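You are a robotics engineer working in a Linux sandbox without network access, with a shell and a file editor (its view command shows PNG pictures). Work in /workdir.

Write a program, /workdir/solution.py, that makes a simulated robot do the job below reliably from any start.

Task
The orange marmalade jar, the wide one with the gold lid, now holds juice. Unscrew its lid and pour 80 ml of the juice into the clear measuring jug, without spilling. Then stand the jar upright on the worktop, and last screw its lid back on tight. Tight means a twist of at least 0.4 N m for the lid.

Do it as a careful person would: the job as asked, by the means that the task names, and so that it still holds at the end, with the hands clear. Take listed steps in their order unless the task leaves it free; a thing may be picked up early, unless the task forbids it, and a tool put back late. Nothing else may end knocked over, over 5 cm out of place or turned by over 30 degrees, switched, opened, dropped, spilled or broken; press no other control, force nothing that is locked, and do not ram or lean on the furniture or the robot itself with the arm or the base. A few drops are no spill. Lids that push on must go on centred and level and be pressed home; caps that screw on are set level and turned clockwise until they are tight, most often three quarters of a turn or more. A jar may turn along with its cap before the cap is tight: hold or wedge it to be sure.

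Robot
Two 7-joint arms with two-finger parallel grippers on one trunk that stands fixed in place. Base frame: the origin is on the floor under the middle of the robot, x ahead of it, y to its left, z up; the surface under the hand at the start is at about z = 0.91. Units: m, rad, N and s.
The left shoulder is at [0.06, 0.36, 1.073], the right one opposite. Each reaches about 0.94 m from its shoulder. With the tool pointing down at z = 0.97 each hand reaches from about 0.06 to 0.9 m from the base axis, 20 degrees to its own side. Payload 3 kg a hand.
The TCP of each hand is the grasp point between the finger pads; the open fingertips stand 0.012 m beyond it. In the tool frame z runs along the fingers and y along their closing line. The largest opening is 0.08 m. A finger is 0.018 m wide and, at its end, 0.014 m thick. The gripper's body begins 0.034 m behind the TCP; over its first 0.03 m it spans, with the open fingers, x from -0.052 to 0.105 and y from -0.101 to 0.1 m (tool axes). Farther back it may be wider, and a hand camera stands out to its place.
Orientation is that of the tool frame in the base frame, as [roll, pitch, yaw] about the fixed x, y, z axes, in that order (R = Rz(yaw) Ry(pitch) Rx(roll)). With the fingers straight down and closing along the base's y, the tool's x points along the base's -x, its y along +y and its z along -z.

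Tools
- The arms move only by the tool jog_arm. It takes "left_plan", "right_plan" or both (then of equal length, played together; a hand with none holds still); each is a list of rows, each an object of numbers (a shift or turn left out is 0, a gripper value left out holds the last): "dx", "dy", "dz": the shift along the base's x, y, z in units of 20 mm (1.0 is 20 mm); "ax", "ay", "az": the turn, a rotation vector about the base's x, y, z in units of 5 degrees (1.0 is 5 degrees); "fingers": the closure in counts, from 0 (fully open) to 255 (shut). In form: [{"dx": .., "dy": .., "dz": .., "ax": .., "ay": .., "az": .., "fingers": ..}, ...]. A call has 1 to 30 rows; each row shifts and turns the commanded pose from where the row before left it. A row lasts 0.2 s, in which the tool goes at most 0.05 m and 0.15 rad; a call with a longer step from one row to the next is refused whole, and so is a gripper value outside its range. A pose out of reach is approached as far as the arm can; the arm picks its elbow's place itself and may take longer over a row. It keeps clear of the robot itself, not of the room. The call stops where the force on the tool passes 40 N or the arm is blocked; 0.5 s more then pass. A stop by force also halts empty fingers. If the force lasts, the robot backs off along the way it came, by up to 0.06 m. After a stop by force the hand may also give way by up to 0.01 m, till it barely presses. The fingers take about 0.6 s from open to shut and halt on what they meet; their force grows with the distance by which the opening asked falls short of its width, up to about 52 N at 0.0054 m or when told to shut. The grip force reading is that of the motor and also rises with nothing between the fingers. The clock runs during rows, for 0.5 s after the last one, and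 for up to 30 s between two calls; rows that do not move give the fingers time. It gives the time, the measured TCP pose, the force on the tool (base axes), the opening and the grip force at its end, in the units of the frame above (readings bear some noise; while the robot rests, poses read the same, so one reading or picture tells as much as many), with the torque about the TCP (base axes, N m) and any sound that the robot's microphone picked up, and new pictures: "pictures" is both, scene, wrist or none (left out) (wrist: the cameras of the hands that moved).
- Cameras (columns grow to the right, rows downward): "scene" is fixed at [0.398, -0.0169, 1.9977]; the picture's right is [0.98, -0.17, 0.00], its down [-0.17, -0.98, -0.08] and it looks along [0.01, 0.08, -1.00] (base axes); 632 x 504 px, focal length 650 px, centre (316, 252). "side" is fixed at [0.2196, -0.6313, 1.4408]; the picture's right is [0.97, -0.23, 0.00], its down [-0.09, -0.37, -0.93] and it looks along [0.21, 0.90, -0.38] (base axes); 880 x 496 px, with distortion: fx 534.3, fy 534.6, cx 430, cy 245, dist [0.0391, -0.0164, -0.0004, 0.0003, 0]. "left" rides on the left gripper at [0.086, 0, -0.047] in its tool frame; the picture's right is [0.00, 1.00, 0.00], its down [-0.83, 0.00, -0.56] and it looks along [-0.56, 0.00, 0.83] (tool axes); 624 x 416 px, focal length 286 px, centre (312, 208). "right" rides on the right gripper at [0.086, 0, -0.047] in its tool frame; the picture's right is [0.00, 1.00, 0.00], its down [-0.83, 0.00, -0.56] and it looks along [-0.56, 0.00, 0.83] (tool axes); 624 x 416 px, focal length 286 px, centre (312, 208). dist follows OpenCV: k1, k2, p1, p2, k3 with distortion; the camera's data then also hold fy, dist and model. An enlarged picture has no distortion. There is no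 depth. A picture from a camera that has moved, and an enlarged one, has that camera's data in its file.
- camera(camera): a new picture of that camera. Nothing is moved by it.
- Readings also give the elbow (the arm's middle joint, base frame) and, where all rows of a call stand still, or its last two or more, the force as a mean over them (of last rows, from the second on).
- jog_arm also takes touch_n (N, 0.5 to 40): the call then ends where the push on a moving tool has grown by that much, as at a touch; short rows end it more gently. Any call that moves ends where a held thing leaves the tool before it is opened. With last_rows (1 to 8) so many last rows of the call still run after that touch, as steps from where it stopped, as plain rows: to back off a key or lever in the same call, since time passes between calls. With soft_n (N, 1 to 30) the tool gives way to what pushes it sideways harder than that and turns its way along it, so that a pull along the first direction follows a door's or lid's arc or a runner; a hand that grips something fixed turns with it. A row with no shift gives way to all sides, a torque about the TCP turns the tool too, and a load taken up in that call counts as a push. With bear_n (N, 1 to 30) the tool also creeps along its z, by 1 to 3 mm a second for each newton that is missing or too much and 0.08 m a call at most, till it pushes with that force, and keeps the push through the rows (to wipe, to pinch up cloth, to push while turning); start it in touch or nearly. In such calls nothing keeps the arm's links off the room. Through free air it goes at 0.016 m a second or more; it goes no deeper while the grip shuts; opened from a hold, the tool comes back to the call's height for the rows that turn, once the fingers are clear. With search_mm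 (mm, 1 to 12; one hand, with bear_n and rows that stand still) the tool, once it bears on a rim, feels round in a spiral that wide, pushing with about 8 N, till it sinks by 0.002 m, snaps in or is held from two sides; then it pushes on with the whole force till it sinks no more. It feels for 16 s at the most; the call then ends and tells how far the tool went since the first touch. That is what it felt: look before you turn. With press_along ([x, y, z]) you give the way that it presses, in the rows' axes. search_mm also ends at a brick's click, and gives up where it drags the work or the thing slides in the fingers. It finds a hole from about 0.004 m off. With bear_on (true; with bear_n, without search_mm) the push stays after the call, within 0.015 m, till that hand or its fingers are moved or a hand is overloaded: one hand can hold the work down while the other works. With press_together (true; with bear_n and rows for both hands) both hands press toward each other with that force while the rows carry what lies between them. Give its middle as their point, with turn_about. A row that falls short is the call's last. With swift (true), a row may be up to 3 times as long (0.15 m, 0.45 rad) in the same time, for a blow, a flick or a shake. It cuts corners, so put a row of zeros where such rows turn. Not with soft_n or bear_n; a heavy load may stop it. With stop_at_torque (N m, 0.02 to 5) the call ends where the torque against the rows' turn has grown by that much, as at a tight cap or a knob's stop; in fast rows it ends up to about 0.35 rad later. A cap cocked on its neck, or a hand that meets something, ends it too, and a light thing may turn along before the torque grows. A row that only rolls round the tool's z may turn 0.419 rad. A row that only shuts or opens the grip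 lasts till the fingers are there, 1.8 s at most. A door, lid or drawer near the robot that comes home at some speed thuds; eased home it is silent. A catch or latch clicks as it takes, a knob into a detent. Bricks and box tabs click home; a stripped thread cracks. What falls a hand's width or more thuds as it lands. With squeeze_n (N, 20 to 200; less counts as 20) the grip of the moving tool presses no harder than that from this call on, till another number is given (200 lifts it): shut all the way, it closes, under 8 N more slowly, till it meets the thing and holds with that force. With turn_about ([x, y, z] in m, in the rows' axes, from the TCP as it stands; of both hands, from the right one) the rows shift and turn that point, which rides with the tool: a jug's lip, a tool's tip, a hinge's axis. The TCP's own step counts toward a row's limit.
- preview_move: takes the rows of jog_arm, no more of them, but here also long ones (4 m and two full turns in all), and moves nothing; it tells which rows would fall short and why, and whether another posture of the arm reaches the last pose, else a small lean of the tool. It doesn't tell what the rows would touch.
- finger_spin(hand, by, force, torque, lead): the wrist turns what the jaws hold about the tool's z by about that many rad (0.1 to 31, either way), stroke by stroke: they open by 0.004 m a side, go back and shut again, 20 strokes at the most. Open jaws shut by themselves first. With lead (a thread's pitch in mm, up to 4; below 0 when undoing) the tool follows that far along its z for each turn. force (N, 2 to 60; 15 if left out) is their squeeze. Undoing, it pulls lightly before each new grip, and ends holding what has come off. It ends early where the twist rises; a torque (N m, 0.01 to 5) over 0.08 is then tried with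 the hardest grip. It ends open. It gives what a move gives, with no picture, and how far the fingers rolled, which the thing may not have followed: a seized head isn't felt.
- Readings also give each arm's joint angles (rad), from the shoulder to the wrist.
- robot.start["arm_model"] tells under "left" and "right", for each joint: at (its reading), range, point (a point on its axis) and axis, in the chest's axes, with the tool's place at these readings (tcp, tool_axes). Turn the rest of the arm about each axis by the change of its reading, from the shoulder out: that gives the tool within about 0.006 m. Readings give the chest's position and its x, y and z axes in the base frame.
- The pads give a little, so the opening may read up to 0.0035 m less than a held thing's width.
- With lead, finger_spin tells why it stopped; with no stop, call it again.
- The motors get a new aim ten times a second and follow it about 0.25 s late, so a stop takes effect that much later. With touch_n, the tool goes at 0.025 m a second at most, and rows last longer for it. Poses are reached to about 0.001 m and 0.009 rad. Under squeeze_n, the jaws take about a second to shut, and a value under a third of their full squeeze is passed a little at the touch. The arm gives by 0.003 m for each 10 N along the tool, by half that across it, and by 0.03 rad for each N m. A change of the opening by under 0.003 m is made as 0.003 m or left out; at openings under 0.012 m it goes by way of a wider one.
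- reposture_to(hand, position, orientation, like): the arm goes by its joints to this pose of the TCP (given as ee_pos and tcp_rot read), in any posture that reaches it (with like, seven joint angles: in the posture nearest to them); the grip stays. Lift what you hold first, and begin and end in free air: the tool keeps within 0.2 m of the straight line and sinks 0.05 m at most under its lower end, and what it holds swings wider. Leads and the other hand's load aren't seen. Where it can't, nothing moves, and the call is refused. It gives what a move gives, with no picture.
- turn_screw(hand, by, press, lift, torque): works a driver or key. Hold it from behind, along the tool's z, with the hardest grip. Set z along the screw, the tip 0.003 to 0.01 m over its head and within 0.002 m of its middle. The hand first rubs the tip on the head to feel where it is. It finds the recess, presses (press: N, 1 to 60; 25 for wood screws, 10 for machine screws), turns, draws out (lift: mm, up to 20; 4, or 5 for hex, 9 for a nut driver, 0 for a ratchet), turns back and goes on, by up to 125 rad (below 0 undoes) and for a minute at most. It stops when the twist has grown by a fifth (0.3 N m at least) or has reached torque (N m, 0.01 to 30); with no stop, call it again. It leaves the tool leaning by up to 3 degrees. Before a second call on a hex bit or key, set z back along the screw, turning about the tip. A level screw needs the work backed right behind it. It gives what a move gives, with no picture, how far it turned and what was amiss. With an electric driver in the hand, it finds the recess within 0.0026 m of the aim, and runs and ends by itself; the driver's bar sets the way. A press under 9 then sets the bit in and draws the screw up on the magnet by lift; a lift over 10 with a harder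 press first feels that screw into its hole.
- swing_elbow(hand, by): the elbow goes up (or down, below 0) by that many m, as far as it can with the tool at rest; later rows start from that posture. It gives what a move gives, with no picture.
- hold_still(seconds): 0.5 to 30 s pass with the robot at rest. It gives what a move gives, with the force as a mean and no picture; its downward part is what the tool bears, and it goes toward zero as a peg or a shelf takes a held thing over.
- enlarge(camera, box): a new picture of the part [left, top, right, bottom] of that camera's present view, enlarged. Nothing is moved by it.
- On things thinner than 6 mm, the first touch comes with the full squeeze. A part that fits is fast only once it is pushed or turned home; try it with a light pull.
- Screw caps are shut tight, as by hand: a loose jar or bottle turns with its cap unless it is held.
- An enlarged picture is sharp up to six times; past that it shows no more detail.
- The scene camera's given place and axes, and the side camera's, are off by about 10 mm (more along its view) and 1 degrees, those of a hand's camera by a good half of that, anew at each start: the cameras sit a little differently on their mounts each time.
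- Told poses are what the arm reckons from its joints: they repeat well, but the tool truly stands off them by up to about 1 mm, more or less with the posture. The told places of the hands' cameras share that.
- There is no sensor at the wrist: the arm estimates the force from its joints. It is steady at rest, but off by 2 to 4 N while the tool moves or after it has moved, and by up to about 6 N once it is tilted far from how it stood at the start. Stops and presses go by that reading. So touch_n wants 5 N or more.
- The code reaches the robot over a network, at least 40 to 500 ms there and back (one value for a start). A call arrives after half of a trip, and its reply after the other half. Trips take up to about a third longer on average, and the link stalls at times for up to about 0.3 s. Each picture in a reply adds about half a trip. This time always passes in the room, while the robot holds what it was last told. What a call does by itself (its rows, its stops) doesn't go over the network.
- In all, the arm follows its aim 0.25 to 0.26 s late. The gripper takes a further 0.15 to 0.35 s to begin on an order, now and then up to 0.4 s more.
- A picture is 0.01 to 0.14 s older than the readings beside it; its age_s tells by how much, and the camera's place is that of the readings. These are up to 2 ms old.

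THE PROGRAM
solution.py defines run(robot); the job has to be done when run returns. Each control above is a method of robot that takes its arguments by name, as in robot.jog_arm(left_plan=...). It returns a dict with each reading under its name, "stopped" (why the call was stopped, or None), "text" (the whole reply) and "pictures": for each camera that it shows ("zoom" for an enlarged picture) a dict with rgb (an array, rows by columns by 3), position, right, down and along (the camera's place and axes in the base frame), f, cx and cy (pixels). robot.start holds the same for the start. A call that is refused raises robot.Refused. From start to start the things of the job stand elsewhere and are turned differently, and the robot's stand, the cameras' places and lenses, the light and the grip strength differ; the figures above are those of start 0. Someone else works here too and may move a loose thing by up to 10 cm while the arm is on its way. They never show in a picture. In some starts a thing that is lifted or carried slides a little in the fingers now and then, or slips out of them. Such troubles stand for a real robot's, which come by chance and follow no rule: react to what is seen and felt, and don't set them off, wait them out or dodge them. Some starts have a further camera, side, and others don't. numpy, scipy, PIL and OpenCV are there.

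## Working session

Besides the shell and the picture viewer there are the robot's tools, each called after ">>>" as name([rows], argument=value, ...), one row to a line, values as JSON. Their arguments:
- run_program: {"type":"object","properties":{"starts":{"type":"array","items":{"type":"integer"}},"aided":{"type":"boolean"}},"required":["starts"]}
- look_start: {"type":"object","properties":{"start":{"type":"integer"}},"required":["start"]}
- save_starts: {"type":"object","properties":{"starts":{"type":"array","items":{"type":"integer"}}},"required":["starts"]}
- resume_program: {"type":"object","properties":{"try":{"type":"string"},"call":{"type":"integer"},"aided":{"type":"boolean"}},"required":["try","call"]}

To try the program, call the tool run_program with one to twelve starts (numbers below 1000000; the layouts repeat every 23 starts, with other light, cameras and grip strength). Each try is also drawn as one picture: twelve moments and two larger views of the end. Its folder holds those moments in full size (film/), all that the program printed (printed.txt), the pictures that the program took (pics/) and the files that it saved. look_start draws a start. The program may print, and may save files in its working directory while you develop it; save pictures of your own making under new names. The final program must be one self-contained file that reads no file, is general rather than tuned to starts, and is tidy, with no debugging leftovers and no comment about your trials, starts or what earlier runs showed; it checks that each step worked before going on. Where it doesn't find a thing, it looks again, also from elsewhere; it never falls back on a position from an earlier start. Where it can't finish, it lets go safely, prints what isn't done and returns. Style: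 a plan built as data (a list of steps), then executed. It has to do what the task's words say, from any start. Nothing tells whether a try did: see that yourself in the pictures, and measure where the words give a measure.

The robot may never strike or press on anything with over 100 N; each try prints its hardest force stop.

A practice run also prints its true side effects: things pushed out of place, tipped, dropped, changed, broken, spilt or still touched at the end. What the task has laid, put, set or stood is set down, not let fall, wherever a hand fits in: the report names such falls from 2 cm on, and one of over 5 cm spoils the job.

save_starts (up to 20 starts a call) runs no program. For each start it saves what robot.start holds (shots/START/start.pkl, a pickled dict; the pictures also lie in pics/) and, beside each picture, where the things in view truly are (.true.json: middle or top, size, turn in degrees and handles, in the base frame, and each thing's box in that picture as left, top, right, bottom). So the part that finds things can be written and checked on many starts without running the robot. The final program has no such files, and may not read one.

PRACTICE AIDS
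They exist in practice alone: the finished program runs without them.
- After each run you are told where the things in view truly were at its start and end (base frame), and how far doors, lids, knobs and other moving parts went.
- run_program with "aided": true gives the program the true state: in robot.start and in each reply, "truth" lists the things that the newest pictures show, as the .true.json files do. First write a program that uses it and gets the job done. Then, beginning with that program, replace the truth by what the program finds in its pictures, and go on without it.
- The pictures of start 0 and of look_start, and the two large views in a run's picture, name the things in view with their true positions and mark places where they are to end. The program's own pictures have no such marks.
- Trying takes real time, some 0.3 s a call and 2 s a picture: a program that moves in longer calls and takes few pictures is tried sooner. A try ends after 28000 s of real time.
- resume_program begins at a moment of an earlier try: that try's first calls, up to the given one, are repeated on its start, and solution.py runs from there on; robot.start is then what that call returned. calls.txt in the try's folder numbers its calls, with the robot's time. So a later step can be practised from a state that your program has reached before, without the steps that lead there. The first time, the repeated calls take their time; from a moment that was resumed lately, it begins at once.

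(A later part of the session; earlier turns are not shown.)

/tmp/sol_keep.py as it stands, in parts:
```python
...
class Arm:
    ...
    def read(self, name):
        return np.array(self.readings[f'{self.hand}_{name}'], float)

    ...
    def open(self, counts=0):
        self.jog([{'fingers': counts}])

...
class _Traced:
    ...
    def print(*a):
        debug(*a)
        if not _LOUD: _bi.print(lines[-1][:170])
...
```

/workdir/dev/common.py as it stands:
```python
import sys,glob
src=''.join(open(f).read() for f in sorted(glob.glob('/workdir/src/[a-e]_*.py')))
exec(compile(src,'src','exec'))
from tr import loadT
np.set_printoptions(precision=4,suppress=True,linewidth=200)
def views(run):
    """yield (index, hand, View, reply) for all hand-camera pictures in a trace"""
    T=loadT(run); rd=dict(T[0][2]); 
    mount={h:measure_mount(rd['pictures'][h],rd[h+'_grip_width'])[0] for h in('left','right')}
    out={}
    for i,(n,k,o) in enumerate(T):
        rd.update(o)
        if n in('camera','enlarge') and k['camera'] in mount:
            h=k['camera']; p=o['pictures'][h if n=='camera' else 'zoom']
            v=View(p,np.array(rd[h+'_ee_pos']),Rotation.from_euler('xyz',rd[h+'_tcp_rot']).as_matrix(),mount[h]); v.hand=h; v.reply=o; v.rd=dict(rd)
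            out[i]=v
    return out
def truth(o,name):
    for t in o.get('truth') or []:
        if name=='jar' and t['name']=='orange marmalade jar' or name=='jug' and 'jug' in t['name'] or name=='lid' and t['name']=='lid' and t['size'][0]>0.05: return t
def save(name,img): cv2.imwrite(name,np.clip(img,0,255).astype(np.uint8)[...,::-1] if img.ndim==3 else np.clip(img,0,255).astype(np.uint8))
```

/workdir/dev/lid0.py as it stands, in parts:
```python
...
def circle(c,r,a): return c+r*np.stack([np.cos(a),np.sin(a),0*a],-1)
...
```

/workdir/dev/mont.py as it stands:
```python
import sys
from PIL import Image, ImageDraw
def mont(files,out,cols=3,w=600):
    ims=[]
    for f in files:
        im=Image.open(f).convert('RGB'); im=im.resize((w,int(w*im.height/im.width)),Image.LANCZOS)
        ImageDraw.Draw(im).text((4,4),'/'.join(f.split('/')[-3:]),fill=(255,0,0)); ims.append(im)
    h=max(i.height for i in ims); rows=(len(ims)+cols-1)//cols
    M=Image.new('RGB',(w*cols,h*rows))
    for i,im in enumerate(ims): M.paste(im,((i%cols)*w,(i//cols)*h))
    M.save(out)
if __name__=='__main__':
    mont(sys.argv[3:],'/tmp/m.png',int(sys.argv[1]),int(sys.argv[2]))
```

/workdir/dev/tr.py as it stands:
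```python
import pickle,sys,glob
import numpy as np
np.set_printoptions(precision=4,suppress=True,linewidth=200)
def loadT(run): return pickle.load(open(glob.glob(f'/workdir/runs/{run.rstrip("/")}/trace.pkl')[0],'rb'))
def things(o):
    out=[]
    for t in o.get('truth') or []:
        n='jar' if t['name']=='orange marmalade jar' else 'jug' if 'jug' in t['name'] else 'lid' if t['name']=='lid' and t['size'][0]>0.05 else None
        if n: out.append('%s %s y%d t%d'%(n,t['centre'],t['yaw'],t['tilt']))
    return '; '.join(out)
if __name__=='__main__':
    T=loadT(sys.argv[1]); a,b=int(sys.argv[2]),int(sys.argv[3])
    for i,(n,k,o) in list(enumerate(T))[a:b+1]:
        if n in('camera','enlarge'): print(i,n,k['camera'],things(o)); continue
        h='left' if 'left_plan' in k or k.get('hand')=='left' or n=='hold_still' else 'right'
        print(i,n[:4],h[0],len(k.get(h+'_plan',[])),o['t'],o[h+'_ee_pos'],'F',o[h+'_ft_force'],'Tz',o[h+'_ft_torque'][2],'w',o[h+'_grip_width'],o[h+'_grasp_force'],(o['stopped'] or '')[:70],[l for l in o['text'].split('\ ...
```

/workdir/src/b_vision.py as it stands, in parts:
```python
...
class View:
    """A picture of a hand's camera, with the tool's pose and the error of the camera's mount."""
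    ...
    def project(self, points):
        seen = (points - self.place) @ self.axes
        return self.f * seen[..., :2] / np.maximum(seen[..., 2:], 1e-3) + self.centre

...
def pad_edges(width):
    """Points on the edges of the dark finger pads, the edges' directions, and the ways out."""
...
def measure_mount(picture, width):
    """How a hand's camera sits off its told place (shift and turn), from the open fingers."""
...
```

```bash
cd /workdir; grep "] pull" runs/031_start16/log.txt runs/032_start33/log.txt; python3 - <<'E'
import glob,re
A=[];L=[]
for f in glob.glob('runs/032_*/log.txt'):
    ls=open(f).read().split('\n'); p=[]
    for i,l in enumerate(ls):
        if '] pull ' in l:
            n=[float(x) for x in re.findall(r'-?\d+\.?\d*(?:e-?\d+)?',l.split('pull')[1])]
            last='] pull ' not in ls[i+1]
            (L if last else A).append((round(1000*n[0]+0.3*n[3],1),round(1000*n[0],1),round(n[3],1)))
print(sorted(A)[-8:]); print(sorted(L)[:8])
E
```

```text
runs/031_start16/log.txt:[28] pull 0.1092 [ 0.1  0.6 -2.8] stopped in row 6 (right hand): the force on the tool changed by as much as was asked; the commanded pose now lies on the row's line, as far along as the tool got
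runs/031_start16/log.txt:[33] pull 0.1121 [-0.3 -0.9 -1.7] stopped in row 8 (right hand): the force on the tool changed by as much as was asked; the commanded pose now lies on the row's line, as far along as the tool got
runs/031_start16/log.txt:[38] pull 0.1123 [ 0.1 -0.5 -1.1] stopped in row 7 (right hand): the force on the tool changed by as much as was asked; the commanded pose now lies on the row's line, as far along as the tool got
runs/031_start16/log.txt:[43] pull 0.1132 [ 1.3  0.2 -1.6] stopped in row 6 (right hand): the force on the tool changed by as much as was asked; the commanded pose now lies on the row's line, as far along as the tool got
runs/031_start16/log.txt:[48] pull 0.1257 [-0.3 -0.2  0.8] None
runs/032_start33/log.txt:[43] pull 0.0025 [ 2.8  1.9 -9.4] 0.0596
runs/032_start33/log.txt:[49] pull 0.0027 [  3.7   1.2 -11.6] 0.0597
runs/032_start33/log.txt:[55] pull 0.0017 [  3.9   2.7 -10. ] 0.0591
runs/032_start33/log.txt:[61] pull 0.0038 [  1.9   1.  -14.1] 0.0611
runs/032_start33/log.txt:[67] pull 0.0046 [ 1.   0.6 -0.4] 0.0569
[(-0.6, 3.0, -11.9), (-0.4, 2.5, -9.7), (-0.4, 3.8, -14.1), (-0.3, 2.5, -9.4), (-0.1, 2.5, -8.7), (0.0, 2.8, -9.2), (0.3, 2.9, -8.7), (3.8, 3.8, 0.0)]
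[(4.5, 4.6, -0.4), (4.7, 5.0, -1.0), (5.4, 5.6, -0.8), (5.4, 5.6, -0.6), (5.5, 6.0, -1.6), (5.7, 5.9, -0.5), (6.0, 6.0, -0.1), (6.2, 6.5, -0.9)]
```

>>> run_program(starts=[40,41,42,43,44,45,46,47,48,49])

```text
start 40: the program ran to its end; ended at 374 s after 195 calls; force stops 0; side effects: none; picture: runs/033_start40/film.png
truly, at the start (base frame, m): orange marmalade jar middle [0.494, 0.095, 0.961], turned -141.0 degrees; measuring jug middle [0.351, 0.343, 0.982], turned -67.0 degrees; main worktop top [0.69, 0.186, 0.91], turned 90.0 degrees; lid middle [0.494, 0.095, 1.009], turned -141.0 degrees; lid middle [0.565, -0.161, 1.004], turned 110.0 degrees; blender plug middle [0.58, 0.247, 0.978], turned 0.0 degrees; spice jar middle [0.565, -0.161, 0.96], turned 110.0 degrees; blender rotor middle [0.643, -0.046, 0.942], turned to 0.0 degrees (shut 0.0, open 360.0); dial middle [0.57, 0.63, 0.958], turned to 0.0 degrees (shut 0.0, open 355.0); kitchen timer middle [0.57, 0.63, 0.927], turned 30.0 degrees; salt shaker middle [0.65, -0.231, 0.954], turned 90.0 degrees
truly, at the end (base frame, m): orange marmalade jar middle [0.452, 0.061, 0.961], turned -142.0 degrees; measuring jug middle [0.351, 0.343, 0.982], turned -67.0 degrees; main worktop top [0.69, 0.186, 0.91], turned 90.0 degrees; lid middle [0.452, 0.061, 1.009], turned -141.0 degrees; blender plug middle [0.58, 0.247, 0.978], turned 0.0 degrees
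truly, parts that move: blender rotor turns from 0 (shut) to 360 (open) degrees: 0 at the start, 0 to 0 on the way, 0 at the end; dial turns from 0 (shut) to 355 (open) degrees: 0 at the start, 0 to 0 on the way, 0 at the end; blender button slides from 0 (shut) to 3 (open) mm: -0 at the start, -0 to -0 on the way, -0 at the end; front right burner knob turns from 0 (shut) to 245 (open) degrees: 230 at the start, 230 to 230 on the way, 230 at the end
[195] Done: 84 ml poured, and the jar is shut.

start 41: the program ran to its end; ended at 393 s after 201 calls; force stops 0; side effects: none; picture: runs/033_start41/film.png
truly, at the start (base frame, m): orange marmalade jar middle [0.329, -0.02, 0.961], turned -61.0 degrees; measuring jug middle [0.352, 0.158, 0.982], turned -23.0 degrees; main worktop top [0.74, 0.136, 0.91], turned 90.0 degrees; lid middle [0.329, -0.02, 1.009], turned -61.0 degrees; lid middle [0.615, -0.249, 1.004], turned 110.0 degrees; blender plug middle [0.63, 0.197, 0.978], turned 0.0 degrees; spice jar middle [0.615, -0.249, 0.96], turned 110.0 degrees
truly, at the end (base frame, m): orange marmalade jar middle [0.361, -0.091, 0.961], turned -55.0 degrees; measuring jug middle [0.352, 0.158, 0.982], turned -23.0 degrees; main worktop top [0.74, 0.136, 0.91], turned 90.0 degrees; lid middle [0.361, -0.091, 1.009], turned 28.0 degrees; blender plug middle [0.63, 0.197, 0.978], turned 0.0 degrees; blender rotor middle [0.693, -0.096, 0.942], turned to 0.0 degrees (shut 0.0, open 360.0); lid middle [0.615, -0.249, 1.004], turned 110.0 degrees; spice jar middle [0.615, -0.249, 0.96], turned 110.0 degrees
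truly, parts that move: blender rotor turns from 0 (shut) to 360 (open) degrees: 0 at the start, 0 to 0 on the way, 0 at the end; front right burner knob turns from 0 (shut) to 245 (open) degrees: 230 at the start, 230 to 230 on the way, 230 at the end
[201] Done: 82 ml poured, and the jar is shut.

start 42: the program ran to its end; ended at 63 s after 42 calls; force stops 0; side effects: none; picture: runs/033_start42/film.png
truly, at the start (base frame, m): orange marmalade jar middle [0.278, -0.133, 0.961], turned 68.0 degrees; measuring jug middle [0.393, 0.102, 0.982], turned -137.0 degrees; main worktop top [0.69, -0.014, 0.91], turned 90.0 degrees; lid middle [0.496, -0.48, 1.004], turned 110.0 degrees; blender plug middle [0.58, 0.047, 0.978], turned 0.0 degrees; spice jar middle [0.496, -0.48, 0.96], turned 110.0 degrees
truly, at the end (base frame, m): orange marmalade jar middle [0.278, -0.133, 0.961], turned 68.0 degrees; measuring jug middle [0.393, 0.102, 0.982], turned -137.0 degrees; main worktop top [0.69, -0.014, 0.91], turned 90.0 degrees; lid middle [0.496, -0.48, 1.004], turned 110.0 degrees; spice jar middle [0.496, -0.48, 0.96], turned 110.0 degrees; blender plug middle [0.58, 0.047, 0.978], turned 0.0 degrees; salt shaker middle [0.581, -0.55, 0.954], turned 90.0 degrees
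truly, parts that move: blender rotor turns from 0 (shut) to 360 (open) degrees: 0 at the start, 0 to 0 on the way, 0 at the end
[5] Could not measure the cameras' mounts: the right camera does not show its fingers.
[12] Could not measure the cameras' mounts: the right camera does not show its fingers.
[19] Could not measure the cameras' mounts: the right camera does not show its fingers.
[26] Could not measure the cameras' mounts: the right camera does not show its fingers.
[33] Could not measure the cameras' mounts: the right camera does not show its fingers.
[40] Could not measure the cameras' mounts: the right camera does not show its fingers.
[40] Giving up: the right camera does not show its fingers. Not done: measure the cameras' mounts; find the jar and the jug; make room round the jar; hold the jar; unscre

start 43: the program ran to its end; ended at 412 s after 201 calls; force stops 0; side effects: none; picture: runs/033_start43/film.png
truly, at the start (base frame, m): orange marmalade jar middle [0.28, 0.031, 0.961], turned -65.0 degrees; measuring jug middle [0.403, 0.379, 0.982], turned 15.0 degrees; main worktop top [0.69, 0.186, 0.91], turned 90.0 degrees; lid middle [0.28, 0.031, 1.009], turned -65.0 degrees; lid middle [0.565, -0.243, 1.004], turned 110.0 degrees; blender rotor middle [0.643, -0.046, 0.942], turned to 0.0 degrees (shut 0.0, open 360.0); blender plug middle [0.58, 0.247, 0.978], turned 0.0 degrees; spice jar middle [0.565, -0.243, 0.96], turned 110.0 degrees; dial middle [0.57, 0.63, 0.958], turned to 0.0 degrees (shut 0.0, open 355.0); kitchen timer middle [0.57, 0.63, 0.927], turned 30.0 degrees
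truly, at the end (base frame, m): orange marmalade jar middle [0.303, -0.004, 0.961], turned -72.0 degrees; measuring jug middle [0.403, 0.379, 0.982], turned 15.0 degrees; main worktop top [0.69, 0.186, 0.91], turned 90.0 degrees; lid middle [0.303, -0.004, 1.009], turned 20.0 degrees; blender plug middle [0.58, 0.247, 0.978], turned 0.0 degrees
truly, parts that move: blender rotor turns from 0 (shut) to 360 (open) degrees: 0 at the start, 0 to 0 on the way, 0 at the end; dial turns from 0 (shut) to 355 (open) degrees: 0 at the start, 0 to 0 on the way, 0 at the end; front right burner knob turns from 0 (shut) to 245 (open) degrees: 230 at the start, 230 to 230 on the way, 230 at the end; back right burner knob turns from 0 (shut) to 245 (open) degrees: 0 at the start, 0 to 0 on the way, 0 at the end
[201] Done: 81 ml poured, and the jar is shut.

start 44: the program ran to its end; ended at 414 s after 201 calls; force stops 0; side effects: none; picture: runs/033_start44/film.png
truly, at the start (base frame, m): orange marmalade jar middle [0.282, -0.005, 0.961], turned 108.0 degrees; measuring jug middle [0.52, -0.053, 0.982], turned 97.0 degrees; main worktop top [0.69, 0.136, 0.91], turned 90.0 degrees; blender plug middle [0.58, 0.197, 0.978], turned 0.0 degrees; lid middle [0.282, -0.005, 1.009], turned 108.0 degrees
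truly, at the end (base frame, m): orange marmalade jar middle [0.3, -0.004, 0.961], turned 106.0 degrees; measuring jug middle [0.52, -0.053, 0.982], turned 97.0 degrees; main worktop top [0.69, 0.136, 0.91], turned 90.0 degrees; lid middle [0.633, -0.33, 1.004], turned 110.0 degrees; spice jar middle [0.633, -0.33, 0.96], turned 110.0 degrees; lid middle [0.3, -0.004, 1.009], turned -164.0 degrees; blender rotor middle [0.643, -0.096, 0.942], turned to 0.0 degrees (shut 0.0, open 360.0)
truly, parts that move: blender rotor turns from 0 (shut) to 360 (open) degrees: 0 at the start, 0 to 0 on the way, 0 at the end; front right burner knob turns from 0 (shut) to 245 (open) degrees: 230 at the start, 230 to 230 on the way, 230 at the end
[201] Done: 78 ml poured, and the jar is shut.

start 45: the program ran to its end; ended at 450 s after 202 calls; force stops 0; side effects: none; picture: runs/033_start45/film.png
truly, at the start (base frame, m): orange marmalade jar middle [0.445, -0.192, 0.961], turned -127.0 degrees; measuring jug middle [0.368, 0.044, 0.982], turned 160.0 degrees; main worktop top [0.69, 0.136, 0.91], turned 90.0 degrees; lid middle [0.518, -0.33, 1.004], turned 110.0 degrees; lid middle [0.445, -0.192, 1.009], turned -127.0 degrees; spice jar middle [0.518, -0.33, 0.96], turned 110.0 degrees; salt shaker middle [0.603, -0.4, 0.954], turned 90.0 degrees; blender plug middle [0.58, 0.197, 0.978], turned 0.0 degrees
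truly, at the end (base frame, m): orange marmalade jar middle [0.363, -0.21, 0.961], turned -126.0 degrees; measuring jug middle [0.368, 0.044, 0.982], turned 160.0 degrees; main worktop top [0.69, 0.136, 0.91], turned 90.0 degrees; lid middle [0.363, -0.21, 1.009], turned -38.0 degrees; blender plug middle [0.58, 0.197, 0.978], turned 0.0 degrees
truly, parts that move: blender rotor turns from 0 (shut) to 360 (open) degrees: 0 at the start, 0 to 0 on the way, 0 at the end; front right burner knob turns from 0 (shut) to 245 (open) degrees: 230 at the start, 230 to 230 on the way, 230 at the end; back right burner knob turns from 0 (shut) to 245 (open) degrees: 0 at the start, 0 to 0 on the way, 0 at the end
[202] Done: 80 ml poured, and the jar is shut.

start 46: the program ran to its end; ended at 389 s after 187 calls; force stops 0; side effects: none; picture: runs/033_start46/film.png
truly, at the start (base frame, m): orange marmalade jar middle [0.412, -0.117, 0.961], turned -28.0 degrees; measuring jug middle [0.439, 0.301, 0.982], turned 135.0 degrees; main worktop top [0.74, 0.236, 0.91], turned 90.0 degrees; lid middle [0.412, -0.117, 1.009], turned -28.0 degrees; blender plug middle [0.63, 0.297, 0.978], turned 0.0 degrees; lid middle [0.615, -0.098, 1.004], turned 110.0 degrees; spice jar middle [0.615, -0.098, 0.96], turned 110.0 degrees
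truly, at the end (base frame, m): orange marmalade jar middle [0.413, -0.118, 0.961], turned -26.0 degrees; measuring jug middle [0.439, 0.301, 0.982], turned 135.0 degrees; main worktop top [0.74, 0.236, 0.91], turned 90.0 degrees; lid middle [0.413, -0.118, 1.009], turned 62.0 degrees; blender plug middle [0.63, 0.297, 0.978], turned 0.0 degrees; lid middle [0.615, -0.098, 1.004], turned 110.0 degrees; spice jar middle [0.615, -0.098, 0.96], turned 110.0 degrees; blender rotor middle [0.693, 0.004, 0.942], turned to 0.0 degrees (shut 0.0, open 360.0)
truly, parts that move: front right burner knob turns from 0 (shut) to 245 (open) degrees: 230 at the start, 230 to 230 on the way, 230 at the end; blender rotor turns from 0 (shut) to 360 (open) degrees: 0 at the start, 0 to 0 on the way, 0 at the end; back right burner knob turns from 0 (shut) to 245 (open) degrees: 0 at the start, 0 to 0 on the way, 0 at the end
[187] Done: 80 ml poured, and the jar is shut.

start 47: the program ran to its end; ended at 491 s after 228 calls; force stops 0; side effects: none; picture: runs/033_start47/film.png
truly, at the start (base frame, m): orange marmalade jar middle [0.511, 0.06, 0.961], turned -52.0 degrees; measuring jug middle [0.346, 0.383, 0.982], turned -62.0 degrees; main worktop top [0.69, 0.236, 0.91], turned 90.0 degrees; blender plug middle [0.58, 0.297, 0.978], turned 0.0 degrees; lid middle [0.511, 0.06, 1.009], turned -52.0 degrees; lid middle [0.565, -0.089, 1.004], turned 110.0 degrees; spice jar middle [0.565, -0.089, 0.96], turned 110.0 degrees
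truly, at the end (base frame, m): orange marmalade jar middle [0.42, -0.025, 0.961], turned -55.0 degrees; measuring jug middle [0.346, 0.383, 0.982], turned -62.0 degrees; main worktop top [0.69, 0.236, 0.91], turned 90.0 degrees; lid middle [0.42, -0.025, 1.01], turned 37.0 degrees; blender plug middle [0.58, 0.297, 0.978], turned 0.0 degrees
truly, parts that move: blender rotor turns from 0 (shut) to 360 (open) degrees: 0 at the start, 0 to 0 on the way, 0 at the end; blender button slides from 0 (shut) to 3 (open) mm: -0 at the start, -0 to -0 on the way, -0 at the end; dial turns from 0 (shut) to 355 (open) degrees: 0 at the start, 0 to 0 on the way, 0 at the end; front right burner knob turns from 0 (shut) to 245 (open) degrees: 230 at the start, 230 to 230 on the way, 230 at the end; back right burner knob turns from 0 (shut) to 245 (open) degrees: 0 at the start, 0 to 0 on the way, 0 at the end
[18] Could not make room round the jar: the right hand did not get to [0.42  0.03  1.038] (stopped in row 8 (right hand): the held thing left the tool; the commanded pose
[228] Done: 81 ml poured, and the jar is shut.

start 48: the program ran to its end; ended at 428 s after 210 calls; force stops 0; side effects: none; picture: runs/033_start48/film.png
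truly, at the start (base frame, m): orange marmalade jar middle [0.29, 0.24, 0.961], turned 48.0 degrees; measuring jug middle [0.427, 0.424, 0.982], turned 83.0 degrees; main worktop top [0.69, 0.186, 0.91], turned 90.0 degrees; lid middle [0.29, 0.24, 1.009], turned 48.0 degrees; dial middle [0.57, 0.63, 0.958], turned to 0.0 degrees (shut 0.0, open 355.0); blender plug middle [0.58, 0.247, 0.978], turned 0.0 degrees; lid middle [0.565, -0.161, 1.004], turned 110.0 degrees; kitchen timer middle [0.57, 0.63, 0.927], turned 30.0 degrees; spice jar middle [0.565, -0.161, 0.96], turned 110.0 degrees; blender rotor middle [0.643, -0.046, 0.942], turned to 0.0 degrees (shut 0.0, open 360.0)
truly, at the end (base frame, m): orange marmalade jar middle [0.301, 0.03, 0.961], turned 48.0 degrees; measuring jug middle [0.427, 0.424, 0.982], turned 83.0 degrees; main worktop top [0.69, 0.186, 0.91], turned 90.0 degrees; lid middle [0.301, 0.03, 1.009], turned 137.0 degrees; blender plug middle [0.58, 0.247, 0.978], turned 0.0 degrees
truly, parts that move: dial turns from 0 (shut) to 355 (open) degrees: 0 at the start, 0 to 0 on the way, 0 at the end; blender rotor turns from 0 (shut) to 360 (open) degrees: 0 at the start, 0 to 0 on the way, 0 at the end; front right burner knob turns from 0 (shut) to 245 (open) degrees: 230 at the start, 230 to 230 on the way, 230 at the end
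[210] Done: 81 ml poured, and the jar is shut.

start 49: the program ran to its end; ended at 380 s after 188 calls; force stops 0; side effects: none; picture: runs/033_start49/film.png
truly, at the start (base frame, m): orange marmalade jar middle [0.469, -0.037, 0.961], turned 37.0 degrees; measuring jug middle [0.354, 0.324, 0.982], turned -29.0 degrees; main worktop top [0.69, 0.186, 0.91], turned 90.0 degrees; lid middle [0.469, -0.037, 1.009], turned 36.0 degrees; lid middle [0.565, -0.189, 1.004], turned 110.0 degrees; blender plug middle [0.58, 0.247, 0.978], turned 0.0 degrees; spice jar middle [0.565, -0.189, 0.96], turned 110.0 degrees; blender rotor middle [0.643, -0.046, 0.942], turned to 0.0 degrees (shut 0.0, open 360.0); salt shaker middle [0.65, -0.259, 0.954], turned 90.0 degrees; blender cord middle [0.802, 0.295, 0.915]
truly, at the end (base frame, m): orange marmalade jar middle [0.471, -0.038, 0.961], turned 39.0 degrees; measuring jug middle [0.354, 0.324, 0.982], turned -29.0 degrees; main worktop top [0.69, 0.186, 0.91], turned 90.0 degrees; lid middle [0.471, -0.038, 1.009], turned 122.0 degrees; blender plug middle [0.58, 0.247, 0.978], turned 0.0 degrees
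truly, parts that move: blender rotor turns from 0 (shut) to 360 (open) degrees: 0 at the start, 0 to 0 on the way, 0 at the end; front right burner knob turns from 0 (shut) to 245 (open) degrees: 230 at the start, 230 to 230 on the way, 230 at the end; dial turns from 0 (shut) to 355 (open) degrees: 0 at the start, 0 to 0 on the way, 0 at the end
[188] Done: 79 ml poured, and the jar is shut.
```

```bash
cd /workdir/dev; python3 t31.py 033 | awk '{print $1,$2,$3,"true",$5*1.337, $3-$5*1.337, $10,$11}'; grep -h -E "POURED" ../runs/033_*/log.txt | awk '{printf "%s%s(%s) ", ($3=="0"?"\n":""), $3,$7}'; echo; grep -E "turned|off by" ../runs/033_start40/log.txt; ls ../runs/033_start42/pics | head; cat > t50.py <<'E'
from common import *
import sys
T=loadT(sys.argv[1]); rd=T[0][2]; fs=[]
for h in('left','right'):
    p=rd['pictures'][h]; m,sh=measure_mount(p,rd[h+'_grip_width']); print(h,m,sh,p['f'],p['cx'],p['cy'],p['rgb'].shape)
    v=View(p,np.zeros(3),np.eye(3),m); im=cv2.resize(p['rgb'],None,fx=2,fy=2,interpolation=cv2.INTER_CUBIC)
    for q in v.project(pad_edges(rd[h+'_grip_width'])[0]): cv2.circle(im,tuple(np.round(2*q+.5).astype(int)),1,(0,255,0),-1)
    save(f'/tmp/c{h}.png',im)
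E
python3 t50.py 033_start42; python3 mont.py 1 1248 /tmp/cleft.png /tmp/cright.png
```

```text
033_start40 gauge 83.9 true 81.1559 2.7441 share 0.94
033_start41 gauge 82.4 true 80.22 2.18 share 0.69
033_start43 gauge 81.5 true 79.4178 2.0822 share 0.96
033_start44 gauge 77.6 true 80.4874 -2.8874 share 0.79
033_start45 gauge 79.9 true 77.6797 2.2203 share 0.94
033_start46 gauge 80.0 true 80.0863 -0.0863 share 0.97
033_start47 gauge 80.9 true 79.6852 1.2148 share 0.97
033_start48 gauge 81.2 true 81.6907 -0.4907 share 0.97
033_start49 gauge 78.6 true 79.5515 -0.9515 share 0.89

0(3) 47.68(3) 83.89(3.496) 
0(3) 50.54(3) 82.37(3.128) 
0(3) 44.32(3) 81.47(4.239) 
0(3) 50.7(3) 77.6(3.343) 
0(3) 47.29(3) 79.89(4.085) 
0(3) 49.54(3) 80.03(3.615) 
0(3) 0.04638(3) 50.58(3) 80.92(3.53) 
0(3) 51.27(3) 76.1(2.745) 81.24(3.169) 
0(3) 53.55(3) 78.6(2.78) 
[133] lid off by [ 3.6424 -1.103  -1.3647] 0.8056
[144] turned [0.4525 0.0617 1.0212] 89.87 0.07 0.09 -0.26 False
[145] turned [0.4526 0.0615 1.021 ] 74.75 0.005 -0.04 -0.26 False
[146] turned [0.4526 0.0614 1.0206] 59.96 0.05 0.05 -0.26 False
[147] turned [0.4526 0.0612 1.0205] 45.13 0.035 0.01 -0.27 False
[148] turned [0.4527 0.0611 1.0203] 30.06 0.055 0.07 -0.25 False
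[149] turned [0.4525 0.0611 1.0202] 14.99 0.045 0.03 -0.27 False
[153] turned [0.4525 0.0622 1.0196] 90.16 0.02 0 -0.24 False
[154] turned [0.4528 0.0618 1.0194] 75.15 0.015 0.04 -0.19 False
[155] turned [0.453  0.0612 1.0195] 60.37 0.025 0.11 -0.14 False
[156] turned [0.453  0.061  1.0194] 45.18 -0.005 0.04 -0.15 False
[157] turned [0.4528 0.0608 1.0192] 30.06 -0.02 0 -0.16 False
[158] turned [0.4528 0.0608 1.0187] 15.27 0.105 0.1 -0.31 False
[162] turned [0.4529 0.0628 1.0174] 90.05 0.15 0.07 -0.32 False
[163] turned [0.4533 0.0624 1.0175] 74.98 0.2 0.09 -0.4 False
[164] turned [0.4535 0.0623 1.0174] 60.14 0.135 0 -0.36 False
[165] turned [0.4536 0.0621 1.0172] 45.18 0.12 0.08 -0.25 False
[166] turned [0.4534 0.0619 1.0172] 30.29 0.48 0.34 -0.71 False
[167] turned [0.4533 0.062  1.0172] 15.73 0.545 0.46 -0.72 True
[168] turned [0.4533 0.0619 1.0171] 12.87 0.6 0.49 -0.8 True
[169] turned [0.4532 0.0618 1.0171] 9.946 0.715 0.6 -0.92 True
[170] turned [0.4531 0.0618 1.017 ] 7.195 0.78 0.62 -1.03 True
[171] turned [0.4529 0.0616 1.017 ] 4.044 0.735 0.57 -0.99 True
[176] turned [0.4528 0.0621 1.0185] 89.99 0.785 0.67 -1.14 True
[177] turned [0.4528 0.062  1.0184] 88.27 0.885 0.79 -1.22 True
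[179] shut off by [ 0.7215  0.0545 -0.4595] 0.7639
000_left.json
000_left.png
000_right.json
000_right.png
000_scene.json
000_scene.png
000_side.json
000_side.png
002_right.json
002_right.png
left [-0.0053  0.0018  0.0089 -0.0007 -0.0056 -0.0096] 0.8125 285.6 312.0 208.0 (416, 624, 3)
right [ 0.0025 -0.0059  0.0193  0.0002  0.      0.0001] 0.4 285.6 312.0 208.0 (416, 624, 3)
```

View /tmp/m.png

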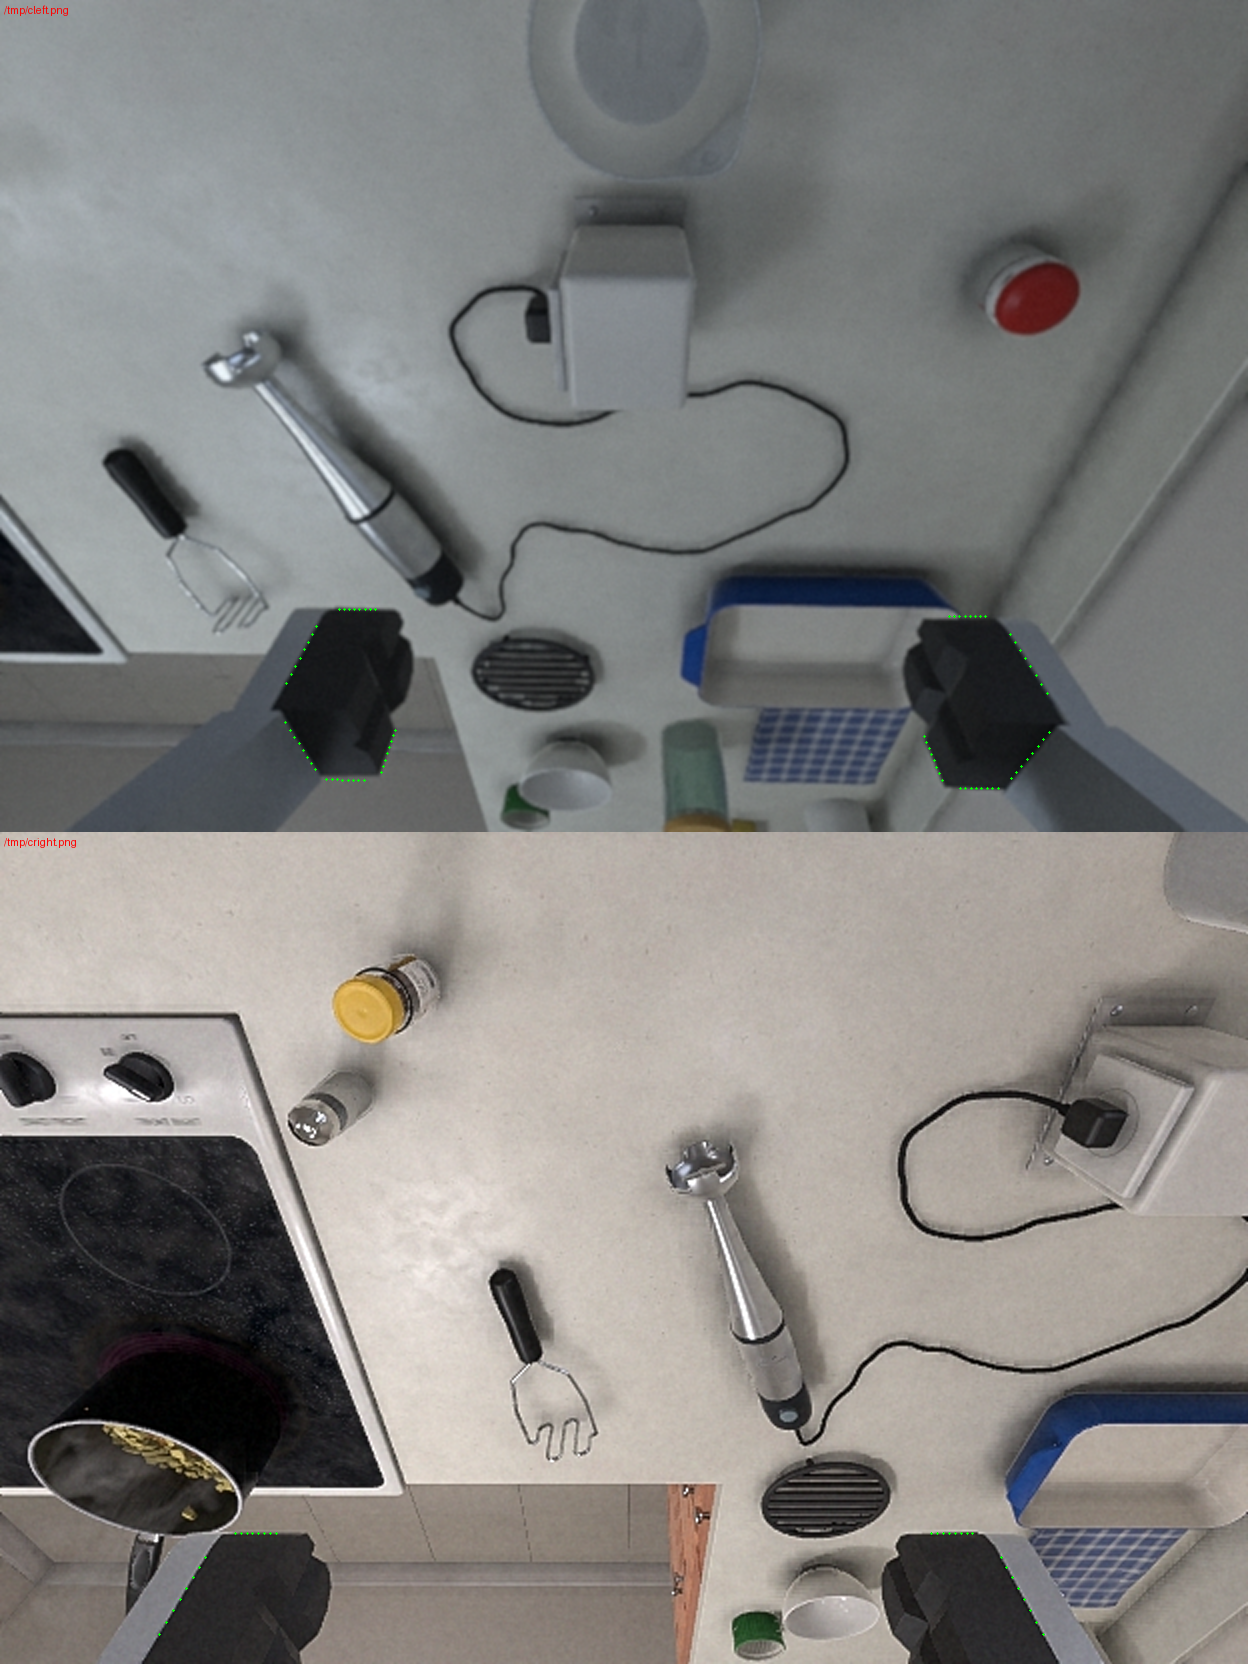

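>>> save_starts(starts=[1000,1001,1002,1003,1004,1005,1006,1007,1008,1009,1010,1011,1012,1013,1014,1015,1016,1017,1018,1019])

```text
shots/1000: start.pkl, pics/000_scene.true.json, pics/000_right.true.json, pics/000_left.true.json, pics/000_side.true.json
shots/1001: start.pkl, pics/000_scene.true.json, pics/000_right.true.json, pics/000_left.true.json, pics/000_side.true.json
shots/1002: start.pkl, pics/000_scene.true.json, pics/000_right.true.json, pics/000_left.true.json, pics/000_side.true.json
shots/1003: start.pkl, pics/000_scene.true.json, pics/000_right.true.json, pics/000_left.true.json, pics/000_side.true.json
shots/1004: start.pkl, pics/000_scene.true.json, pics/000_right.true.json, pics/000_left.true.json, pics/000_side.true.json
shots/1005: start.pkl, pics/000_scene.true.json, pics/000_right.true.json, pics/000_left.true.json, pics/000_side.true.json
shots/1006: start.pkl, pics/000_scene.true.json, pics/000_right.true.json, pics/000_left.true.json, pics/000_side.true.json
shots/1007: start.pkl, pics/000_scene.true.json, pics/000_right.true.json, pics/000_left.true.json, pics/000_side.true.json
shots/1008: start.pkl, pics/000_scene.true.json, pics/000_right.true.json, pics/000_left.true.json, pics/000_side.true.json
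shots/1009: start.pkl, pics/000_scene.true.json, pics/000_right.true.json, pics/000_left.true.json, pics/000_side.true.json
shots/1010: start.pkl, pics/000_scene.true.json, pics/000_right.true.json, pics/000_left.true.json, pics/000_side.true.json
shots/1011: start.pkl, pics/000_scene.true.json, pics/000_right.true.json, pics/000_left.true.json, pics/000_side.true.json
shots/1012: start.pkl, pics/000_scene.true.json, pics/000_right.true.json, pics/000_left.true.json, pics/000_side.true.json
shots/1013: start.pkl, pics/000_scene.true.json, pics/000_right.true.json, pics/000_left.true.json, pics/000_side.true.json
shots/1014: start.pkl, pics/000_scene.true.json, pics/000_right.true.json, pics/000_left.true.json, pics/000_side.true.json
shots/1015: start.pkl, pics/000_scene.true.json, pics/000_right.true.json, pics/000_left.true.json, pics/000_side.true.json
shots/1016: start.pkl, pics/000_scene.true.json, pics/000_right.true.json, pics/000_left.true.json, pics/000_side.true.json
shots/1017: start.pkl, pics/000_scene.true.json, pics/000_right.true.json, pics/000_left.true.json, pics/000_side.true.json
shots/1018: start.pkl, pics/000_scene.true.json, pics/000_right.true.json, pics/000_left.true.json, pics/000_side.true.json
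shots/1019: start.pkl, pics/000_scene.true.json, pics/000_right.true.json, pics/000_left.true.json, pics/000_side.true.json
```

```bash
cd /workdir; ls shots | wc -l; ls shots | tr '\n' ' '
```

```text
60
0 1 10 1000 1001 1002 1003 1004 1005 1006 1007 1008 1009 1010 1011 1012 1013 1014 1015 1016 1017 1018 1019 11 12 13 14 15 16 17 18 19 2 20 21 22 23 24 25 26 27 28 29 3 30 31 32 33 34 35 36 37 38 39 4 5 6 7 8 9 
```

>>> save_starts(starts=[1020,1021,1022,1023,1024,1025,1026,1027,1028,1029,1030,1031,1032,1033,1034,1035,1036,1037,1038,1039])

```text
shots/1020: start.pkl, pics/000_scene.true.json, pics/000_right.true.json, pics/000_left.true.json, pics/000_side.true.json
shots/1021: start.pkl, pics/000_scene.true.json, pics/000_right.true.json, pics/000_left.true.json, pics/000_side.true.json
shots/1022: start.pkl, pics/000_scene.true.json, pics/000_right.true.json, pics/000_left.true.json, pics/000_side.true.json
shots/1023: start.pkl, pics/000_scene.true.json, pics/000_right.true.json, pics/000_left.true.json, pics/000_side.true.json
shots/1024: start.pkl, pics/000_scene.true.json, pics/000_right.true.json, pics/000_left.true.json, pics/000_side.true.json
shots/1025: start.pkl, pics/000_scene.true.json, pics/000_right.true.json, pics/000_left.true.json, pics/000_side.true.json
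shots/1026: start.pkl, pics/000_scene.true.json, pics/000_right.true.json, pics/000_left.true.json, pics/000_side.true.json
shots/1027: start.pkl, pics/000_scene.true.json, pics/000_right.true.json, pics/000_left.true.json, pics/000_side.true.json
shots/1028: start.pkl, pics/000_scene.true.json, pics/000_right.true.json, pics/000_left.true.json, pics/000_side.true.json
shots/1029: start.pkl, pics/000_scene.true.json, pics/000_right.true.json, pics/000_left.true.json, pics/000_side.true.json
shots/1030: start.pkl, pics/000_scene.true.json, pics/000_right.true.json, pics/000_left.true.json, pics/000_side.true.json
shots/1031: start.pkl, pics/000_scene.true.json, pics/000_right.true.json, pics/000_left.true.json, pics/000_side.true.json
shots/1032: start.pkl, pics/000_scene.true.json, pics/000_right.true.json, pics/000_left.true.json, pics/000_side.true.json
shots/1033: start.pkl, pics/000_scene.true.json, pics/000_right.true.json, pics/000_left.true.json, pics/000_side.true.json
shots/1034: start.pkl, pics/000_scene.true.json, pics/000_right.true.json, pics/000_left.true.json, pics/000_side.true.json
shots/1035: start.pkl, pics/000_scene.true.json, pics/000_right.true.json, pics/000_left.true.json, pics/000_side.true.json
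shots/1036: start.pkl, pics/000_scene.true.json, pics/000_right.true.json, pics/000_left.true.json, pics/000_side.true.json
shots/1037: start.pkl, pics/000_scene.true.json, pics/000_right.true.json, pics/000_left.true.json, pics/000_side.true.json
shots/1038: start.pkl, pics/000_scene.true.json, pics/000_right.true.json, pics/000_left.true.json, pics/000_side.true.json
shots/1039: start.pkl, pics/000_scene.true.json, pics/000_right.true.json, pics/000_left.true.json, pics/000_side.true.json
```

>>> save_starts(starts=[1040,1041,1042,1043,1044,1045,1046,1047,1048,1049,1050,1051,1052,1053,1054,1055,1056,1057,1058,1059])

```text
shots/1040: start.pkl, pics/000_scene.true.json, pics/000_right.true.json, pics/000_left.true.json, pics/000_side.true.json
shots/1041: start.pkl, pics/000_scene.true.json, pics/000_right.true.json, pics/000_left.true.json, pics/000_side.true.json
shots/1042: start.pkl, pics/000_scene.true.json, pics/000_right.true.json, pics/000_left.true.json, pics/000_side.true.json
shots/1043: start.pkl, pics/000_scene.true.json, pics/000_right.true.json, pics/000_left.true.json, pics/000_side.true.json
shots/1044: start.pkl, pics/000_scene.true.json, pics/000_right.true.json, pics/000_left.true.json, pics/000_side.true.json
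shots/1045: start.pkl, pics/000_scene.true.json, pics/000_right.true.json, pics/000_left.true.json, pics/000_side.true.json
shots/1046: start.pkl, pics/000_scene.true.json, pics/000_right.true.json, pics/000_left.true.json, pics/000_side.true.json
shots/1047: start.pkl, pics/000_scene.true.json, pics/000_right.true.json, pics/000_left.true.json, pics/000_side.true.json
shots/1048: start.pkl, pics/000_scene.true.json, pics/000_right.true.json, pics/000_left.true.json, pics/000_side.true.json
shots/1049: start.pkl, pics/000_scene.true.json, pics/000_right.true.json, pics/000_left.true.json, pics/000_side.true.json
shots/1050: start.pkl, pics/000_scene.true.json, pics/000_right.true.json, pics/000_left.true.json, pics/000_side.true.json
shots/1051: start.pkl, pics/000_scene.true.json, pics/000_right.true.json, pics/000_left.true.json, pics/000_side.true.json
shots/1052: start.pkl, pics/000_scene.true.json, pics/000_right.true.json, pics/000_left.true.json, pics/000_side.true.json
shots/1053: start.pkl, pics/000_scene.true.json, pics/000_right.true.json, pics/000_left.true.json, pics/000_side.true.json
shots/1054: start.pkl, pics/000_scene.true.json, pics/000_right.true.json, pics/000_left.true.json, pics/000_side.true.json
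shots/1055: start.pkl, pics/000_scene.true.json, pics/000_right.true.json, pics/000_left.true.json, pics/000_side.true.json
shots/1056: start.pkl, pics/000_scene.true.json, pics/000_right.true.json, pics/000_left.true.json, pics/000_side.true.json
shots/1057: start.pkl, pics/000_scene.true.json, pics/000_right.true.json, pics/000_left.true.json, pics/000_side.true.json
shots/1058: start.pkl, pics/000_scene.true.json, pics/000_right.true.json, pics/000_left.true.json, pics/000_side.true.json
shots/1059: start.pkl, pics/000_scene.true.json, pics/000_right.true.json, pics/000_left.true.json, pics/000_side.true.json
```

>>> save_starts(starts=[1060,1061,1062,1063,1064,1065,1066,1067,1068,1069,1070,1071,1072,1073,1074,1075,1076,1077,1078,42])

```text
shots/1060: start.pkl, pics/000_scene.true.json, pics/000_right.true.json, pics/000_left.true.json, pics/000_side.true.json
shots/1061: start.pkl, pics/000_scene.true.json, pics/000_right.true.json, pics/000_left.true.json, pics/000_side.true.json
shots/1062: start.pkl, pics/000_scene.true.json, pics/000_right.true.json, pics/000_left.true.json, pics/000_side.true.json
shots/1063: start.pkl, pics/000_scene.true.json, pics/000_right.true.json, pics/000_left.true.json, pics/000_side.true.json
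shots/1064: start.pkl, pics/000_scene.true.json, pics/000_right.true.json, pics/000_left.true.json, pics/000_side.true.json
shots/1065: start.pkl, pics/000_scene.true.json, pics/000_right.true.json, pics/000_left.true.json, pics/000_side.true.json
shots/1066: start.pkl, pics/000_scene.true.json, pics/000_right.true.json, pics/000_left.true.json, pics/000_side.true.json
shots/1067: start.pkl, pics/000_scene.true.json, pics/000_right.true.json, pics/000_left.true.json, pics/000_side.true.json
shots/1068: start.pkl, pics/000_scene.true.json, pics/000_right.true.json, pics/000_left.true.json, pics/000_side.true.json
shots/1069: start.pkl, pics/000_scene.true.json, pics/000_right.true.json, pics/000_left.true.json, pics/000_side.true.json
shots/1070: start.pkl, pics/000_scene.true.json, pics/000_right.true.json, pics/000_left.true.json, pics/000_side.true.json
shots/1071: start.pkl, pics/000_scene.true.json, pics/000_right.true.json, pics/000_left.true.json, pics/000_side.true.json
shots/1072: start.pkl, pics/000_scene.true.json, pics/000_right.true.json, pics/000_left.true.json, pics/000_side.true.json
shots/1073: start.pkl, pics/000_scene.true.json, pics/000_right.true.json, pics/000_left.true.json, pics/000_side.true.json
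shots/1074: start.pkl, pics/000_scene.true.json, pics/000_right.true.json, pics/000_left.true.json, pics/000_side.true.json
shots/1075: start.pkl, pics/000_scene.true.json, pics/000_right.true.json, pics/000_left.true.json, pics/000_side.true.json
shots/1076: start.pkl, pics/000_scene.true.json, pics/000_right.true.json, pics/000_left.true.json, pics/000_side.true.json
shots/1077: start.pkl, pics/000_scene.true.json, pics/000_right.true.json, pics/000_left.true.json, pics/000_side.true.json
shots/1078: start.pkl, pics/000_scene.true.json, pics/000_right.true.json, pics/000_left.true.json, pics/000_side.true.json
shots/42: start.pkl, pics/000_scene.true.json, pics/000_right.true.json, pics/000_left.true.json, pics/000_side.true.json
```

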